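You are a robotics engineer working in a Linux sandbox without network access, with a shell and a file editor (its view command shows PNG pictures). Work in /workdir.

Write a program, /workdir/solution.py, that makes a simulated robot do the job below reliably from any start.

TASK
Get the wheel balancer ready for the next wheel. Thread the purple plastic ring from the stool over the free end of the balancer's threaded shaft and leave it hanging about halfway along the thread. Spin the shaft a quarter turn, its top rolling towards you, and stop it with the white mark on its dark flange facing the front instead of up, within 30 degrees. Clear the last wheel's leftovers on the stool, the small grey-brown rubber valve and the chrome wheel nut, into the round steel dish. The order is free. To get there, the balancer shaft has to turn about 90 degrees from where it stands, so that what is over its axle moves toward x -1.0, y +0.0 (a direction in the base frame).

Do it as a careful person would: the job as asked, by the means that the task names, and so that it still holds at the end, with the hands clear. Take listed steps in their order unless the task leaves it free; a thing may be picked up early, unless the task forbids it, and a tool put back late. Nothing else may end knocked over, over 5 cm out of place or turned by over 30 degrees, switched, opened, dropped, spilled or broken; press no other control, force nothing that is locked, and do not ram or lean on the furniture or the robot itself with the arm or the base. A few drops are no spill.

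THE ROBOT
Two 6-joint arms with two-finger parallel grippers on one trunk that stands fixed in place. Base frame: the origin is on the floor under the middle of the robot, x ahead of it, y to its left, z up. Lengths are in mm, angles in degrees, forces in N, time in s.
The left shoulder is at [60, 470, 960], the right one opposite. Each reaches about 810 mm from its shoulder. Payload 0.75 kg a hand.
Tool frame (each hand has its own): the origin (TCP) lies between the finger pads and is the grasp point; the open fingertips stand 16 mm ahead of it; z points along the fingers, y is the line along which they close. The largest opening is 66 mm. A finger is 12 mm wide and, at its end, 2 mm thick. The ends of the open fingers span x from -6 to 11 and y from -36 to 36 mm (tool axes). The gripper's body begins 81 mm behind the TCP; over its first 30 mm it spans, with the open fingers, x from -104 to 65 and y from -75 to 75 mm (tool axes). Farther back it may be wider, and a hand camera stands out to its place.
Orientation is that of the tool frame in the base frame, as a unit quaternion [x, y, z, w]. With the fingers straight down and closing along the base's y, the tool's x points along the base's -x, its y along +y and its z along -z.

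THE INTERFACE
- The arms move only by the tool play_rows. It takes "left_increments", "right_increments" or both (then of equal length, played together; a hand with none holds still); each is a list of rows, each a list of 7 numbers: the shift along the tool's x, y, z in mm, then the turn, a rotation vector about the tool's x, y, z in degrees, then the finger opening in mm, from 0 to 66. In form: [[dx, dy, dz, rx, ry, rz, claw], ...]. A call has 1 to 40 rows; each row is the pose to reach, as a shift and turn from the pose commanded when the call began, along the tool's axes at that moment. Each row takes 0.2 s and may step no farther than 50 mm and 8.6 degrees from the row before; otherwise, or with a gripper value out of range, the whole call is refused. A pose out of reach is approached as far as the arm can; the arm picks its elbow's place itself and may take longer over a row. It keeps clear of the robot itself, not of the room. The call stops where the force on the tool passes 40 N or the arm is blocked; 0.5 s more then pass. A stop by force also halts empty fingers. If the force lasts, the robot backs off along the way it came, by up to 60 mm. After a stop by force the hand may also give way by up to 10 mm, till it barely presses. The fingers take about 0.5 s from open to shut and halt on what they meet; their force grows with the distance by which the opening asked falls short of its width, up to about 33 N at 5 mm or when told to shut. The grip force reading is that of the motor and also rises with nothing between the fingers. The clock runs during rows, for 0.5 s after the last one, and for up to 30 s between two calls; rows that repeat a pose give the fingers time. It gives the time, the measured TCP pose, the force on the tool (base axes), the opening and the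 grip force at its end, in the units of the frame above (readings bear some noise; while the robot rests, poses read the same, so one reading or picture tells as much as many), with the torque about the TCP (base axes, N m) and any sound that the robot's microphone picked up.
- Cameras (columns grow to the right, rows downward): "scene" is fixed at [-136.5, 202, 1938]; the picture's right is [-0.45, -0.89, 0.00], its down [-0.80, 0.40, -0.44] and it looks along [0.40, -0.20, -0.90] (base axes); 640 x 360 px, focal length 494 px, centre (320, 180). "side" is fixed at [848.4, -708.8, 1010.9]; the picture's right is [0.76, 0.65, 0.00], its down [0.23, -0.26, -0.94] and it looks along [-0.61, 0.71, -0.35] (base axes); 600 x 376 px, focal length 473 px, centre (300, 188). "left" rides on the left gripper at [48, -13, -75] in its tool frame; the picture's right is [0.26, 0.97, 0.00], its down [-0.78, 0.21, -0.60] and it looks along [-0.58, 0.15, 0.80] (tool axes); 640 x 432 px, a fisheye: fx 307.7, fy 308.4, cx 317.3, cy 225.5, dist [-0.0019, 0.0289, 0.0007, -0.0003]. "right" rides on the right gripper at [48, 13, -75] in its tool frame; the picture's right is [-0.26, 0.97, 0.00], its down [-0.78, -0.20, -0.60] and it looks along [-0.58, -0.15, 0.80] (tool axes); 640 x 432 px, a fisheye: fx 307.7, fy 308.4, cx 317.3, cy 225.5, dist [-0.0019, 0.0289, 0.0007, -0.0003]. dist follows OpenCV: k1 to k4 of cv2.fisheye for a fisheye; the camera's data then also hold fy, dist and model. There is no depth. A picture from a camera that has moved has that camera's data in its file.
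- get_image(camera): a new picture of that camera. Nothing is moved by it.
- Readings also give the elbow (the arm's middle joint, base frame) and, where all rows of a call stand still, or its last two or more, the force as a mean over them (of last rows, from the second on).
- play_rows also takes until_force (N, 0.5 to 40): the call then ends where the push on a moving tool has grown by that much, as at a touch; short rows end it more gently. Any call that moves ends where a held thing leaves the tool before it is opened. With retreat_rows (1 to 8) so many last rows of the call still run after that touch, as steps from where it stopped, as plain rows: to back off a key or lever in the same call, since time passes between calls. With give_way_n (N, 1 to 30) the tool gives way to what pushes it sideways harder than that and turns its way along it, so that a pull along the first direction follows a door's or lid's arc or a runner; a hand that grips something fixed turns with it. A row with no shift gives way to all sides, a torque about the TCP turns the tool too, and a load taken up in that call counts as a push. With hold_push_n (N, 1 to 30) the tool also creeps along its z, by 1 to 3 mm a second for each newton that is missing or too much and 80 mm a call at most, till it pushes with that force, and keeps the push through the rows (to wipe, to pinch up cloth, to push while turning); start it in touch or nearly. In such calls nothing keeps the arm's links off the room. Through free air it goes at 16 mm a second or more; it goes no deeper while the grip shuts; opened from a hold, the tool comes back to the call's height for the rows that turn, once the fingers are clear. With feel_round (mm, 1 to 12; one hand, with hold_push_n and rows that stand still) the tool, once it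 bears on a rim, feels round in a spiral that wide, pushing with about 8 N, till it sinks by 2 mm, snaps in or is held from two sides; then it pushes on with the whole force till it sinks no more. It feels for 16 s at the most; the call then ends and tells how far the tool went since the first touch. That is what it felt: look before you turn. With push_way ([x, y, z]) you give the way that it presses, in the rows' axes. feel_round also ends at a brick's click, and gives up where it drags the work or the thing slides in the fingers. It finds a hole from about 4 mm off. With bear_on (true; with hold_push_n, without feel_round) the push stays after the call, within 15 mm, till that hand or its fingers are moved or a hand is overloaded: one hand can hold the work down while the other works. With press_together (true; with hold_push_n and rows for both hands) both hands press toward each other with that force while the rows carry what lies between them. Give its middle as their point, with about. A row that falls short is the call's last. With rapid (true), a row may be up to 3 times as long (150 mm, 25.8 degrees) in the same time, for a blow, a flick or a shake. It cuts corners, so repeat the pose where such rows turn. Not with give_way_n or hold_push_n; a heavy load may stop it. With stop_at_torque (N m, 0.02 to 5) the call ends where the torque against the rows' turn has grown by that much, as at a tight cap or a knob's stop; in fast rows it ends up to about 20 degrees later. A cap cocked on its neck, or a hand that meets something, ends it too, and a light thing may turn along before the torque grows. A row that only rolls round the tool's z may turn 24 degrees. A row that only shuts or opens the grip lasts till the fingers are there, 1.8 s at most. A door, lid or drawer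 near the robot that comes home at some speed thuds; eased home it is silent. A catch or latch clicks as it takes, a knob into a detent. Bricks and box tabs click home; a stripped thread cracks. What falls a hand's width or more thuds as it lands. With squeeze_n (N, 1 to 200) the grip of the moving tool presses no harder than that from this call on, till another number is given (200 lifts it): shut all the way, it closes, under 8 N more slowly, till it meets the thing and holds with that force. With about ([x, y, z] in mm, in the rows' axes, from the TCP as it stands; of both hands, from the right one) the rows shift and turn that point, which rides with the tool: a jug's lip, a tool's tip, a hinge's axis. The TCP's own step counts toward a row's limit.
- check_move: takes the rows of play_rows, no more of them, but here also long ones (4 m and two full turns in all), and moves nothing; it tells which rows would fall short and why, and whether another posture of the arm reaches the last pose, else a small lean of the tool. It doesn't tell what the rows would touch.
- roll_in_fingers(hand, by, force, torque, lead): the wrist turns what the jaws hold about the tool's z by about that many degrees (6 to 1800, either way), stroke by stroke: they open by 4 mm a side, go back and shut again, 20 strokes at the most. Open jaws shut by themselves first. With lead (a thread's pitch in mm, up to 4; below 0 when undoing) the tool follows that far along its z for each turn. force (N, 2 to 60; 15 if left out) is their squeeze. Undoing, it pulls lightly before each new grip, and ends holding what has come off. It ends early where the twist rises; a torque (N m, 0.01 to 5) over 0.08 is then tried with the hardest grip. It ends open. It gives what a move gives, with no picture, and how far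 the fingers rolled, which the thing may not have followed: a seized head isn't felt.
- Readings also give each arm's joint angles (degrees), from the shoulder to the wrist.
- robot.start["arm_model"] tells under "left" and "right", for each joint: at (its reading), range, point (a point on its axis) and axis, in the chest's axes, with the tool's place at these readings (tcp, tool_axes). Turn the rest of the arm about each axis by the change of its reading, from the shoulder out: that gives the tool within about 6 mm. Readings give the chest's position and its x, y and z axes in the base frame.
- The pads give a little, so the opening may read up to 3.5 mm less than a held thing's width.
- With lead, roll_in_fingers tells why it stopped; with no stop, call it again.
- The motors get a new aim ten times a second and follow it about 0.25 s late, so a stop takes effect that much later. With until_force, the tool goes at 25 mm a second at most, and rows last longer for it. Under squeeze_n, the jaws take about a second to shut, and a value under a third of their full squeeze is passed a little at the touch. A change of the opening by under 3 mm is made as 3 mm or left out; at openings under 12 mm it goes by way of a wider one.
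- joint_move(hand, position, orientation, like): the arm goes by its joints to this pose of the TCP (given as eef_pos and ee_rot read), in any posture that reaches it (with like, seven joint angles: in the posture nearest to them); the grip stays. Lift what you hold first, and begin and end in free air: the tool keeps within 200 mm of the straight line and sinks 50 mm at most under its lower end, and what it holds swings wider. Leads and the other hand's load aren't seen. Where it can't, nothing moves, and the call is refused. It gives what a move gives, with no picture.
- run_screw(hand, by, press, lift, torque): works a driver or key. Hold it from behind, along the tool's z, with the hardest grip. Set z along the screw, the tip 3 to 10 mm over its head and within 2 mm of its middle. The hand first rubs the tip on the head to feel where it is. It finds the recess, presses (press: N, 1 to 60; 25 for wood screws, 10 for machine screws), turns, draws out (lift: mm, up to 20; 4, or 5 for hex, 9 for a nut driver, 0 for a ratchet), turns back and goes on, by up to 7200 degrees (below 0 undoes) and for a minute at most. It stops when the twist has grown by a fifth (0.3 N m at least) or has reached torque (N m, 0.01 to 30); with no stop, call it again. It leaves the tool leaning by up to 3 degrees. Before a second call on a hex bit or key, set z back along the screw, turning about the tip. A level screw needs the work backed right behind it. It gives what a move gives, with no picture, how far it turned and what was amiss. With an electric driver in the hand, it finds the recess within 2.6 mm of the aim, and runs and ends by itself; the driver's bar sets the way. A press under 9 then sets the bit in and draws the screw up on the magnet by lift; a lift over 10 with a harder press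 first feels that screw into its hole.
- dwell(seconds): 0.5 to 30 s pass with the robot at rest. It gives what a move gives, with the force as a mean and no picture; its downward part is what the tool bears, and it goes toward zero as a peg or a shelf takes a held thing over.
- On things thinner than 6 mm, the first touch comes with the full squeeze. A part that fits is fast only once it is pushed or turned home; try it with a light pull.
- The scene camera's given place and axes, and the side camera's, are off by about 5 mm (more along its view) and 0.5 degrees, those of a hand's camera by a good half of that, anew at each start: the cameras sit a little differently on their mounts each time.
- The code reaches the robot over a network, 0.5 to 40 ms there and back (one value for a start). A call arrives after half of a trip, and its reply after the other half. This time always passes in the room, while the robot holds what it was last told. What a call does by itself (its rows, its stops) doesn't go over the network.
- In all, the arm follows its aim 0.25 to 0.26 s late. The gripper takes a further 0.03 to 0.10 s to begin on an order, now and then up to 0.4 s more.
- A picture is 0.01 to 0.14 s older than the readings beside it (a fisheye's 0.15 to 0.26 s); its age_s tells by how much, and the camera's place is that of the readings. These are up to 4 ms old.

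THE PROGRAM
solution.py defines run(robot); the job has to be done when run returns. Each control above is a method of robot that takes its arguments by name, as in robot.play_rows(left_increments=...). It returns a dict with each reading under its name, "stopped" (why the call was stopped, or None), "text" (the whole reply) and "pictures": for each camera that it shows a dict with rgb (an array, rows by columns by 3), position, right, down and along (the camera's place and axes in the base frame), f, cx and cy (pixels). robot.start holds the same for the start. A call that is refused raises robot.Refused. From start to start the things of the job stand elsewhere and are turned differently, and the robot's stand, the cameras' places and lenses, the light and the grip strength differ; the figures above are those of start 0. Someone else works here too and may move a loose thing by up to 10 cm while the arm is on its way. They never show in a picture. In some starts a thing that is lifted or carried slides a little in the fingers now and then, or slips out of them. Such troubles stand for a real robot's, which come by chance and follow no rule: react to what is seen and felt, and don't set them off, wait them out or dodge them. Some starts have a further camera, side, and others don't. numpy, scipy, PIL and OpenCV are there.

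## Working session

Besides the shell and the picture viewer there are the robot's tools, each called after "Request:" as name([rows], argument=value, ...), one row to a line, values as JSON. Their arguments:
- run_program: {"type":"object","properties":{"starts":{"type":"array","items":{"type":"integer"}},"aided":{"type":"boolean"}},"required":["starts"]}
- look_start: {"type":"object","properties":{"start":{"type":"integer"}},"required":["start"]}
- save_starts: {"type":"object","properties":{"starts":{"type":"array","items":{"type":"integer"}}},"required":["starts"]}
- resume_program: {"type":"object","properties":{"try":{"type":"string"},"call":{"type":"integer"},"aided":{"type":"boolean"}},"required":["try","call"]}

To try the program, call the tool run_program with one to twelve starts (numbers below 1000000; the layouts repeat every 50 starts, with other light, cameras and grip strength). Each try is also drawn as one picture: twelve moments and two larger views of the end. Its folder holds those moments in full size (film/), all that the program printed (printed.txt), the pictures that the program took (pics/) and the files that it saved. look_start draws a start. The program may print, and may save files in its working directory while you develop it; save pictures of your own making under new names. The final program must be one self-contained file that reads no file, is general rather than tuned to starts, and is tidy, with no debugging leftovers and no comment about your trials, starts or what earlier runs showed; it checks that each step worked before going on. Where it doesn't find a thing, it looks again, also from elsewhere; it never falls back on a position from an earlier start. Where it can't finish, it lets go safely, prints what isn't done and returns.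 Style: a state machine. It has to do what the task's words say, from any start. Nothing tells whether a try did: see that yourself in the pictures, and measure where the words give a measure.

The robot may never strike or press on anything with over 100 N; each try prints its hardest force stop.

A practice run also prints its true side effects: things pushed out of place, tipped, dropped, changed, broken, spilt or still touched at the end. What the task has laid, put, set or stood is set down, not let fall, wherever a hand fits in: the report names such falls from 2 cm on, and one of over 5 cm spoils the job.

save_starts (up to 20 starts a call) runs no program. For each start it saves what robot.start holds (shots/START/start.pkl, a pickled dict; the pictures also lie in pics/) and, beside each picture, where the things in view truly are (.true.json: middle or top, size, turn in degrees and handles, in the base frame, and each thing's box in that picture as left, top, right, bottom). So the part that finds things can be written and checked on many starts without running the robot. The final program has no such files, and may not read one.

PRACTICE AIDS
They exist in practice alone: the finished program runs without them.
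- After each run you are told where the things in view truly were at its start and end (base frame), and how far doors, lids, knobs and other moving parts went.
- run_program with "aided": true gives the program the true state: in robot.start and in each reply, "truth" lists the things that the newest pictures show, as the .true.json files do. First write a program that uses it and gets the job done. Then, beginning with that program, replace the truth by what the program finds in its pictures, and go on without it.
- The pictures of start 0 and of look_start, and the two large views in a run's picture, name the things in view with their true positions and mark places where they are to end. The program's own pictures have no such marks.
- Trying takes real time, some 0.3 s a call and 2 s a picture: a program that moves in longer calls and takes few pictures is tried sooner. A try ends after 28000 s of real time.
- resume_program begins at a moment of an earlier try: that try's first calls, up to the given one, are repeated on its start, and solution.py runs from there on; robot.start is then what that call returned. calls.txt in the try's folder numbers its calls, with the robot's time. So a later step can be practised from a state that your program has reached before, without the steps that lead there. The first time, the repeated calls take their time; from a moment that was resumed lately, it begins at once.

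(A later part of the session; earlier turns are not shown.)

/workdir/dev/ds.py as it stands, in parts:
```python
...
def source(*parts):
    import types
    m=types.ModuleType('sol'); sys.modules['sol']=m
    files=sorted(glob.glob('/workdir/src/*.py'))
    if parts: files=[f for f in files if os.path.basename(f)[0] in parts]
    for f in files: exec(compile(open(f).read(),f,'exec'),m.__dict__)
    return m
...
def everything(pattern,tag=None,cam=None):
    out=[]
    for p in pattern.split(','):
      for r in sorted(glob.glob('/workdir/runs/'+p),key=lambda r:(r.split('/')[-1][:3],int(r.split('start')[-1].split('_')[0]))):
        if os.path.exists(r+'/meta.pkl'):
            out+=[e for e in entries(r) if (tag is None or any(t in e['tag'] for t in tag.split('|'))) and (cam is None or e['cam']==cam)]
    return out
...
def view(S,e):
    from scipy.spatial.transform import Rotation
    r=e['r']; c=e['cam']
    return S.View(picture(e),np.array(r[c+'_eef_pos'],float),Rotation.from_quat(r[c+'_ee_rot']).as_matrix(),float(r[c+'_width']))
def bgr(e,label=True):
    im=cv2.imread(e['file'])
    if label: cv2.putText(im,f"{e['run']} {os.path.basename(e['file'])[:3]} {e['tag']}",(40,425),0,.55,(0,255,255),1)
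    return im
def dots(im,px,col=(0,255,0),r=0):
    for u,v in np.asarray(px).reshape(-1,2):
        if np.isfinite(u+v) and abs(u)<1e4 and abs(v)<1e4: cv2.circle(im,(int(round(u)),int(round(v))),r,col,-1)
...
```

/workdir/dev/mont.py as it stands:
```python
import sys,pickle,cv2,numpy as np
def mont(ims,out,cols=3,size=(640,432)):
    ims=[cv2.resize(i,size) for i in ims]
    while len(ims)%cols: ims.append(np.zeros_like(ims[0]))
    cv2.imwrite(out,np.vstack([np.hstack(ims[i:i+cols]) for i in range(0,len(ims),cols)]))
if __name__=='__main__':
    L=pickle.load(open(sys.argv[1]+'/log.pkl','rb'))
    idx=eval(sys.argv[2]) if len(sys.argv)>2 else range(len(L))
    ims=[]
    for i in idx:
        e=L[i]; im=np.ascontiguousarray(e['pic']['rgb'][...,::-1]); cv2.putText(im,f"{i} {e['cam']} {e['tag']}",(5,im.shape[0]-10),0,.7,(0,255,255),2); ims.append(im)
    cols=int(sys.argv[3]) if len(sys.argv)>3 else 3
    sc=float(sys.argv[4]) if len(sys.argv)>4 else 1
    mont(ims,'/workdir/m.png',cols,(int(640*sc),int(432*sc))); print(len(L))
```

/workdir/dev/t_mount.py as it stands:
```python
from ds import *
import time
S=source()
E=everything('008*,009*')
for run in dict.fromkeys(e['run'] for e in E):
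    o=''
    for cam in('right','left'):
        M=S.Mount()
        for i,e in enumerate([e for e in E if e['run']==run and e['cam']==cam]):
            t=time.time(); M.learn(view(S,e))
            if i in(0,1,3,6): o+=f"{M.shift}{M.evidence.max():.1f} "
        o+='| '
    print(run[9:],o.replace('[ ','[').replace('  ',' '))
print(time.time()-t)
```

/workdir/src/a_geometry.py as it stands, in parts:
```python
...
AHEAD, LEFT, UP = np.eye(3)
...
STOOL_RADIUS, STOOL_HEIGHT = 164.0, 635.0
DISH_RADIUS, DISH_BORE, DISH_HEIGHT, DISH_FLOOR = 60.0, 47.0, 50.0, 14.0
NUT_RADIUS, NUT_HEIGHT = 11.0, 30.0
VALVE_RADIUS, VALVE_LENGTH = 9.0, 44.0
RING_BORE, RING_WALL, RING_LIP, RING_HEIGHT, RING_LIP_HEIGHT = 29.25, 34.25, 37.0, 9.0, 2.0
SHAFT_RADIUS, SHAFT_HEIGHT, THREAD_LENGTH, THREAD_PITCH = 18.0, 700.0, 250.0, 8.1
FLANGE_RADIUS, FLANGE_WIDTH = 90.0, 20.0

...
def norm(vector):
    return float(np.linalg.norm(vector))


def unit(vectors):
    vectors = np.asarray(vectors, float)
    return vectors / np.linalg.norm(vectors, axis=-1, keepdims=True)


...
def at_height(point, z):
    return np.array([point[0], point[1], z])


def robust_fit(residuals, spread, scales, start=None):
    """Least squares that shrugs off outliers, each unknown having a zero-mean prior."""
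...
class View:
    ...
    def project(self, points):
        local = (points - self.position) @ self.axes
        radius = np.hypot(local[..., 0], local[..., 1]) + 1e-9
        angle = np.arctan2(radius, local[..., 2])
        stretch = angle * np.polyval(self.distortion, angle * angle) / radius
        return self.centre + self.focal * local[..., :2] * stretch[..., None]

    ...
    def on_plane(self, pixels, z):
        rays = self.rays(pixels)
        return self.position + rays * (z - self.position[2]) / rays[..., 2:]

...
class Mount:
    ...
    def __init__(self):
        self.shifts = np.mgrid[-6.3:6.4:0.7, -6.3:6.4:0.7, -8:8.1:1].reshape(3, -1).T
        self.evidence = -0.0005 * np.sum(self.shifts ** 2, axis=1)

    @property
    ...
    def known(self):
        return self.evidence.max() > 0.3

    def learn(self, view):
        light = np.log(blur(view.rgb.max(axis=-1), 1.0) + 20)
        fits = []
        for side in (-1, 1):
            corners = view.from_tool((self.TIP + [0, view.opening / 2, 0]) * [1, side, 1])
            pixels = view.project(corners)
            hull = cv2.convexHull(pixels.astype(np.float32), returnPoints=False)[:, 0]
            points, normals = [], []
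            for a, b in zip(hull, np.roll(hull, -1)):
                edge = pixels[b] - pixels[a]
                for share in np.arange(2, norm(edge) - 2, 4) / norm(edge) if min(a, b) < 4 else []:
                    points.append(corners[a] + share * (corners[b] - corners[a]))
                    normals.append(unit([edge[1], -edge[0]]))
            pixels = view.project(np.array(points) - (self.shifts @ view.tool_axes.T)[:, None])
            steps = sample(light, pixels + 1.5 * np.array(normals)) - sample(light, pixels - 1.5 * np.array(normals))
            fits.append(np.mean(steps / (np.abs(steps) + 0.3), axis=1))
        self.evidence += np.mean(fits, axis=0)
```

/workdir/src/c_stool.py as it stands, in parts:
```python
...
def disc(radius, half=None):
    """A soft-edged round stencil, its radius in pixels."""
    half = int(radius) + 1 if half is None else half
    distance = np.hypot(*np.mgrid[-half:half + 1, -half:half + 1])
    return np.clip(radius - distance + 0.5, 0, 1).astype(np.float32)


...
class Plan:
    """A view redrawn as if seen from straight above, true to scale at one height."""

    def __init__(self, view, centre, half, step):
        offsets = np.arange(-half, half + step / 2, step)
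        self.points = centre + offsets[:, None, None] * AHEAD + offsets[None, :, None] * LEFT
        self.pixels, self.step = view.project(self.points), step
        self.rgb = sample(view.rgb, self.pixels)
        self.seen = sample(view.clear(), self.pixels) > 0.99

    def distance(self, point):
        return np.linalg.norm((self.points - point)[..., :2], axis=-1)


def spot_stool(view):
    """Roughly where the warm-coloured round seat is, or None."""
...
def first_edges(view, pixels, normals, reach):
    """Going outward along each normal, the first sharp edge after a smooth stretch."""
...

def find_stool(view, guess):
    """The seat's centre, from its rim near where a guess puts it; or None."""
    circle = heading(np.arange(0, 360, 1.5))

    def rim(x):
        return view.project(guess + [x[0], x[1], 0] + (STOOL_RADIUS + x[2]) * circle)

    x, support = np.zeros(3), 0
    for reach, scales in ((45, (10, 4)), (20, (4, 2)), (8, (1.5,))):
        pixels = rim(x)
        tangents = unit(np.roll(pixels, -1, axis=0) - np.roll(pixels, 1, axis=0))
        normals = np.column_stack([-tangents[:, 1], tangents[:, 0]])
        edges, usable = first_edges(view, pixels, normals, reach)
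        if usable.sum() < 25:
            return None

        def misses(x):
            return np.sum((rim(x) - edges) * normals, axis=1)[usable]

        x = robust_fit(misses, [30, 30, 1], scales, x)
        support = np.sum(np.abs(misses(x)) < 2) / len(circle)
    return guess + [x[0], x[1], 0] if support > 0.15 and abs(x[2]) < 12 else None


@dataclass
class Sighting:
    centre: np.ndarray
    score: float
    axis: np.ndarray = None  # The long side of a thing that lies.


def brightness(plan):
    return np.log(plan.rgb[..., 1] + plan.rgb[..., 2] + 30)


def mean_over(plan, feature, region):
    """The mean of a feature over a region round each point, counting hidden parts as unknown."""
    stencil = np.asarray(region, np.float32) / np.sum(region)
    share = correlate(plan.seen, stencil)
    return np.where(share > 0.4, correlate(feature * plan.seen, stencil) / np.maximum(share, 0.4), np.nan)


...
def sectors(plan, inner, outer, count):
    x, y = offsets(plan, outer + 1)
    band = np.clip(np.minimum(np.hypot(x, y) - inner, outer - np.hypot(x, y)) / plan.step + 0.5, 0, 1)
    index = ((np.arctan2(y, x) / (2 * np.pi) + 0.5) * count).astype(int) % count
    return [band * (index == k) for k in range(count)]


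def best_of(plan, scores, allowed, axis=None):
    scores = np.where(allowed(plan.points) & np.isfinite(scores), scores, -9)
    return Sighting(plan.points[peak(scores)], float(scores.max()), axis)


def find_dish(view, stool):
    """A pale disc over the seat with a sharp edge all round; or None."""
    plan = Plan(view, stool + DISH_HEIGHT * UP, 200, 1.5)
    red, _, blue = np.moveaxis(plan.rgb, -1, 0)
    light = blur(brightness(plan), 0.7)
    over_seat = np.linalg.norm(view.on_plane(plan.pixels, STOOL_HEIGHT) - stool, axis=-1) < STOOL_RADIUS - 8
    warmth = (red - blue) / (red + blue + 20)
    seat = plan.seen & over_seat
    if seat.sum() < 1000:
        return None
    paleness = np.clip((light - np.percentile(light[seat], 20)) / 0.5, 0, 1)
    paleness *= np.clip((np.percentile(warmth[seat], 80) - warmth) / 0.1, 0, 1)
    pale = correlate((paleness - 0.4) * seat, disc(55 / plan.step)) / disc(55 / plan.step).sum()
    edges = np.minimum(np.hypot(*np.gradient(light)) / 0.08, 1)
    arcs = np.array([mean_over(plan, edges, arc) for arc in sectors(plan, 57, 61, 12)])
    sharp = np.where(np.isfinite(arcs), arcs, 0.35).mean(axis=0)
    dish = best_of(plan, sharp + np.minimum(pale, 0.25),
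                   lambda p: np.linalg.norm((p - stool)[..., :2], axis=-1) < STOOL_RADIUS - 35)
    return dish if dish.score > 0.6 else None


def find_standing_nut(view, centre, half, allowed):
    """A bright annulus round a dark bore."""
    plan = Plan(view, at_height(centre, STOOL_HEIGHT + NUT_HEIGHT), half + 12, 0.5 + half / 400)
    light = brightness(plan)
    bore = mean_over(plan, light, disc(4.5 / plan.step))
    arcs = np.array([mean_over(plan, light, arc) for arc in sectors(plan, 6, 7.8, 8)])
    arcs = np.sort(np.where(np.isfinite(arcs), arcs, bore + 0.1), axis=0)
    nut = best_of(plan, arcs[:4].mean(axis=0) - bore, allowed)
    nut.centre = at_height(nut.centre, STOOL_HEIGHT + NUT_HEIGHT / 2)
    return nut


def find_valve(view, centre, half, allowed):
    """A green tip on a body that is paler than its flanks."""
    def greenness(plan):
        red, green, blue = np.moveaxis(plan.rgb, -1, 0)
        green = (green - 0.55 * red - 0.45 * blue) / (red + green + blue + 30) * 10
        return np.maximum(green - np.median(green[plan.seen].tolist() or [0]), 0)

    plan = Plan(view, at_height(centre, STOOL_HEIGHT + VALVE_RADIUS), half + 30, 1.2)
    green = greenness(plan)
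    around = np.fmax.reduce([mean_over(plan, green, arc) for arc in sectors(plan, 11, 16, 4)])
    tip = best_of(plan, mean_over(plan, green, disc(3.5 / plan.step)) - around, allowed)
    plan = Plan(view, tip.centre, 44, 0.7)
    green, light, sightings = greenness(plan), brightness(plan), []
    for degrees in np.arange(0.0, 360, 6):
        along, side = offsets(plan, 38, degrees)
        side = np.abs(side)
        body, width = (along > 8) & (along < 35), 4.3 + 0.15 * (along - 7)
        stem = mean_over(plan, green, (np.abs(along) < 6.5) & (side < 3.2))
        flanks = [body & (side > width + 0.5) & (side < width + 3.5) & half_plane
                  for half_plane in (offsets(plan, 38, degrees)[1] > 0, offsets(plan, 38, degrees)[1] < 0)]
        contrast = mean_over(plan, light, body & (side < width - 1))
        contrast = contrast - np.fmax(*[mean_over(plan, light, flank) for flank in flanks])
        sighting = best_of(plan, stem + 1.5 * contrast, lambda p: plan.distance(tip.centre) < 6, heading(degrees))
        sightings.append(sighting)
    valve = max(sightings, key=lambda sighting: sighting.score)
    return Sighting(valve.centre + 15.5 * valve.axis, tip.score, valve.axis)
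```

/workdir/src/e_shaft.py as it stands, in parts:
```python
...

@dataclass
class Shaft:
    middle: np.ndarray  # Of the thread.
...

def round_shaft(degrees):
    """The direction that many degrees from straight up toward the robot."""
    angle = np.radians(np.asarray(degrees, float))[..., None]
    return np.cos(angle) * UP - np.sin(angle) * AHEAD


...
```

```bash
cd /workdir && python3 - <<'E'
p='src/c_stool.py'; s=open(p).read()
s=s.replace('''    """A view redrawn as if seen from straight above, true to scale at one height."""

    def __init__(self, view, centre, half, step):
        offsets = np.arange(-half, half + step / 2, step)
        self.points = centre + offsets[:, None, None] * AHEAD + offsets[None, :, None] * LEFT
''','''    """A view redrawn true to scale on a plane, which is level unless its second axis is given."""

    def __init__(self, view, centre, half, step, second_axis=LEFT):
        offsets = np.arange(-half, half + step / 2, step)
        self.points = centre + offsets[:, None, None] * AHEAD + offsets[None, :, None] * second_axis
''')
a=s.index("def find_stool("); b=s.index("@dataclass\nclass Sighting")
s=s[:a]+'''def trace_disc(view, centre, radius, reaches, second_axis=LEFT):
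    """An evenly coloured disc's centre and radius, from its rim; and the share of the rim that fits."""
    angles = np.radians(np.arange(0, 360, 1.5))[:, None]
    circle = np.cos(angles) * AHEAD + np.sin(angles) * second_axis

    def middle(x):
        return centre + x[0] * AHEAD + x[1] * second_axis

    def rim(x):
        return view.project(middle(x) + (radius + x[2]) * circle)

    x, support = np.zeros(3), 0.0
    for reach in reaches:
        pixels = rim(x)
        tangents = unit(np.roll(pixels, -1, axis=0) - np.roll(pixels, 1, axis=0))
        normals = np.column_stack([-tangents[:, 1], tangents[:, 0]])
        normals *= np.sign(np.sum(normals * (pixels - pixels.mean(axis=0))))
        edges, usable = first_edges(view, pixels, normals, reach)

        def misses(x):
            return np.sum((rim(x) - edges) * normals, axis=1)[usable]

        x = robust_fit(misses, [30, 30, 1], (reach / 5, reach / 10), x)
        support = np.sum(np.abs(misses(x)) < reach / 4) / len(circle)
    return middle(x), radius + x[2], support


def find_stool(view):
    """The seat's centre, or None."""
    rough = spot_stool(view)
    if rough is None:
        return None
    centre, radius, support = trace_disc(view, rough, STOOL_RADIUS, (45, 20, 8))
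    return centre if support > 0.15 and abs(radius - STOOL_RADIUS) < 12 else rough


'''+s[b:]
s=s.replace('''class Sighting:
    centre: np.ndarray
''','''class Sighting:
    centre: np.ndarray  # On what the thing rests on.
''')
s=s.replace("view.on_plane(plan.pixels, STOOL_HEIGHT)","view.on_plane(plan.pixels, stool[2])")
s=s.replace("    return dish if dish.score > 0.6 else None","    return dish.centre - DISH_HEIGHT * UP if dish.score > 0.6 else None")
s=s.replace('"""A pale disc over the seat with a sharp edge all round; or None."""','"""The foot of the pale disc over the seat that has a sharp edge all round; or None."""')
s=s.replace("Plan(view, at_height(centre, STOOL_HEIGHT + NUT_HEIGHT), half","Plan(view, centre + NUT_HEIGHT * UP, half")
s=s.replace("    nut.centre = at_height(nut.centre, STOOL_HEIGHT + NUT_HEIGHT / 2)\n    return nut","    return Sighting(nut.centre - NUT_HEIGHT * UP, nut.score)")
s=s.replace("Plan(view, at_height(centre, STOOL_HEIGHT + VALVE_RADIUS), half","Plan(view, centre + VALVE_RADIUS * UP, half")
s=s.replace("Sighting(valve.centre + 15.5 * valve.axis, tip.score","Sighting(valve.centre + 15.5 * valve.axis - VALVE_RADIUS * UP, tip.score")
open(p,'w').write(s)
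p='src/e_shaft.py'; s=open(p).read()
s=s.replace('''def round_shaft(''','''def find_shaft_end(view, guess):
    """The centre of the shaft's evenly grey end face, seen from near its axis; or None."""
    plan = Plan(view, guess, 80, 0.7, UP)
    light, discs = brightness(plan), []
    for radius in SHAFT_END_RADIUS * np.arange(0.8, 1.21, 0.05):
        face = disc((radius - 1.5) / plan.step)
        grey = mean_over(plan, light, face)
        unevenness = np.sqrt(np.abs(mean_over(plan, light * light, face) - grey * grey))
        steps = [grey - mean_over(plan, light, arc) for arc in sectors(plan, radius + 0.5, radius + 2.5, 12)]
        scores = np.mean(np.clip(np.nan_to_num(steps), 0, 0.4), axis=0) - 2 * unevenness
        discs.append((best_of(plan, scores, lambda p: np.linalg.norm(p - guess, axis=-1) < 55), radius))
    face, radius = max(discs, key=lambda pair: pair[0].score)
    centre, radius, support = trace_disc(view, face.centre, radius, (6, 4), UP)
    print('end', round(face.score, 2), round(radius, 2), round(support, 2))
    if face.score < 0.05 or support < 0.4:
        return None
    return view.position + (centre - view.position) * SHAFT_END_RADIUS / radius


def round_shaft(''')
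open(p,'w').write(s)
p='src/a_geometry.py'; s=open(p).read()
s=s.replace("SHAFT_RADIUS, SHAFT_HEIGHT, THREAD_LENGTH, THREAD_PITCH = 18.0, 700.0, 250.0, 8.1\n","SHAFT_RADIUS, SHAFT_END_RADIUS, SHAFT_HEIGHT = 18.0, 18.0, 700.0\nTHREAD_LENGTH, THREAD_PITCH = 250.0, 8.1\n")
s=s.replace('''        self.evidence = -0.0005 * np.sum(self.shifts ** 2, axis=1)
''','''        self.evidence = -0.0005 * np.sum(self.shifts ** 2, axis=1)
''')
s=s.replace("return self.evidence.max() > 0.3","return self.evidence.max() > 1.5")
s=s.replace('''        self.evidence += np.mean(fits, axis=0)
''','''        if min(fit.max() for fit in fits) > 0.35:
            self.evidence += np.mean(fits, axis=0)
''')
open(p,'w').write(s)
E
cat > dev/t_end.py <<'E'
from ds import *
S=source('a','b','c','d','e')
ims=[]
for e in everything(sys.argv[1],sys.argv[2]):
    v=view(S,e); X,P,_=e['truth']['balancer shaft']['pivot']; tip=np.array([X,P-295,700.])
    c=S.find_shaft_end(v,tip); print(e['run'],None if c is None else (c-tip,round(S.norm(c-v.position)-S.norm(tip-v.position),1)))
    im=bgr(e); im=cv2.resize(im,None,fx=3,fy=3,interpolation=cv2.INTER_CUBIC); a=np.radians(np.arange(0,360,15))[:,None]
    u=v.project(tip if c is None else c)*3+1
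    if c is not None: dots(im,v.project(c+S.SHAFT_END_RADIUS*(np.cos(a)*S.AHEAD+np.sin(a)*S.UP))*3+1,r=1)
    ims.append(cv2.getRectSubPix(im,(400,400),tuple(u)))
mont(ims,'/workdir/m.png',min(5,len(ims)),(400,400) if len(ims)<5 else (300,300))
E
python3 dev/t_end.py '010*' observer; python3 dev/t_mount.py | head -14
```

```text
end 0.18 18.0 0.81
010_start1 (array([19. ,  0. , -1.1]), 5.3)
end 0.22 17.42 0.83
010_start2 (array([-2.7,  7.3,  1.6]), 6.2)
0 [1.4 2.8 -1. ]0.5 [1.4 2.8 0. ]1.1 [0.7 2.8 1. ]2.4 [1.4 2.8 0. ]4.1 | [0. 1.4 5. ]0.4 [0. 1.4 5. ]0.4 [-0.7 1.4 7. ]0.8 | 
1 [0. 1.4 2. ]0.5 [0. 1.4 1. ]1.0 [0. 1.4 1. ]1.3 [0.7 1.4 -1. ]2.8 | [-4.2 3.5 4. ]0.4 [-4.2 3.5 4. ]0.4 [-4.2 2.8 4. ]0.8 | 
2 [-2.8 2.1 2. ]0.5 [-2.8 2.1 2. ]1.0 [-2.8 2.1 2. ]1.8 [-2.8 2.1 2. ]2.8 | [1.4 0.7 -2. ]0.5 [1.4 0.7 -2. ]0.5 [1.4 0.7 -2. ]0.9 | 
3 [-0.7 2.1 2. ]0.5 [-0.7 2.1 2. ]1.0 [0. 2.1 0. ]1.9 [0. 2.1 0. ]2.9 | [0. 0. 0.]-0.0 [0. 0. 0.]-0.0 [6.3 1.4 -4. ]0.9 | 
4 [0. 1.4 1. ]0.5 [0. 1.4 1. ]0.5 [0. 1.4 1. ]1.5 [0. 1.4 1. ]2.9 | [-3.5 1.4 1. ]0.5 [-3.5 1.4 1. ]0.5 [-2.8 1.4 0. ]1.2 | 
5 [-0.7 -0.7 4. ]0.5 [-0.7 -0.7 4. ]1.0 [-0.7 -0.7 4. ]2.2 [-1.4 -0.7 5. ]3.8 | [0.7 -5.6 5. ]0.4 [0.7 -5.6 5. ]0.4 [0.7 -5.6 5. ]0.4 | 
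6 [-2.8 1.4 0. ]0.5 [-2.8 1.4 0. ]1.1 [-2.8 1.4 0. ]1.6 [-2.8 1.4 0. ]2.7 | [0.7 2.8 2. ]0.5 [0.7 2.8 2. ]0.5 [0.7 2.8 2. ]1.3 | 
7 [0.7 -0.7 0. ]0.5 [0.7 -0.7 0. ]1.0 [0.7 -0.7 0. ]2.2 [0. -0.7 1. ]3.6 | [0. 2.1 3. ]0.5 [0. 2.1 3. ]0.5 [0.7 2.1 1. ]1.4 | 
8 [4.2 2.1 -2. ]0.5 [4.2 2.1 -2. ]1.1 [4.2 2.1 -1. ]2.3 [4.2 2.1 -1. ]3.5 | [0. -3.5 0. ]0.5 [0. -3.5 0. ]0.5 [0. -3.5 0. ]0.9 | 
9 [0.7 0. -3. ]0.5 [1.4 0. -3. ]0.9 [1.4 0. -3. ]2.0 [1.4 0. -3. ]3.4 | [3.5 2.1 2. ]0.4 [3.5 2.1 2. ]0.4 [4.2 1.4 0. ]1.2 | 
10 [1.4 1.4 1. ]0.5 [1.4 1.4 0. ]1.0 [1.4 1.4 0. ]2.1 [1.4 1.4 0. ]3.4 | [2.1 0.7 5. ]0.4 [2.1 0.7 5. ]0.4 [2.8 0.7 4. ]0.8 | 
11 [0. 0. -3.]0.5 [0. 0. -3.]1.0 [0. 0. -3.]2.1 [0. 0. -3.]3.1 | [-0.7 2.8 -1. ]0.4 [-0.7 2.8 -1. ]0.4 [0.  2.8 -2. ]1.2 | 
12 [2.1 2.8 0. ]0.5 [2.1 2.8 -1. ]0.9 [2.1 2.8 0. ]1.9 [2.1 2.8 0. ]2.8 | [2.1 -1.4 4. ]0.4 [2.1 -1.4 4. ]0.4 [2.8 -1.4 3. ]0.9 | 
13 [0.7 2.1 -3. ]0.5 [0.  2.1 -1. ]0.9 [0.  2.1 -1. ]2.0 [0.  2.1 -1. ]3.5 | [-2.8 -3.5 0. ]0.5 [-2.8 -3.5 0. ]0.5 [-2.8 -3.5 0. ]0.5 | 
```

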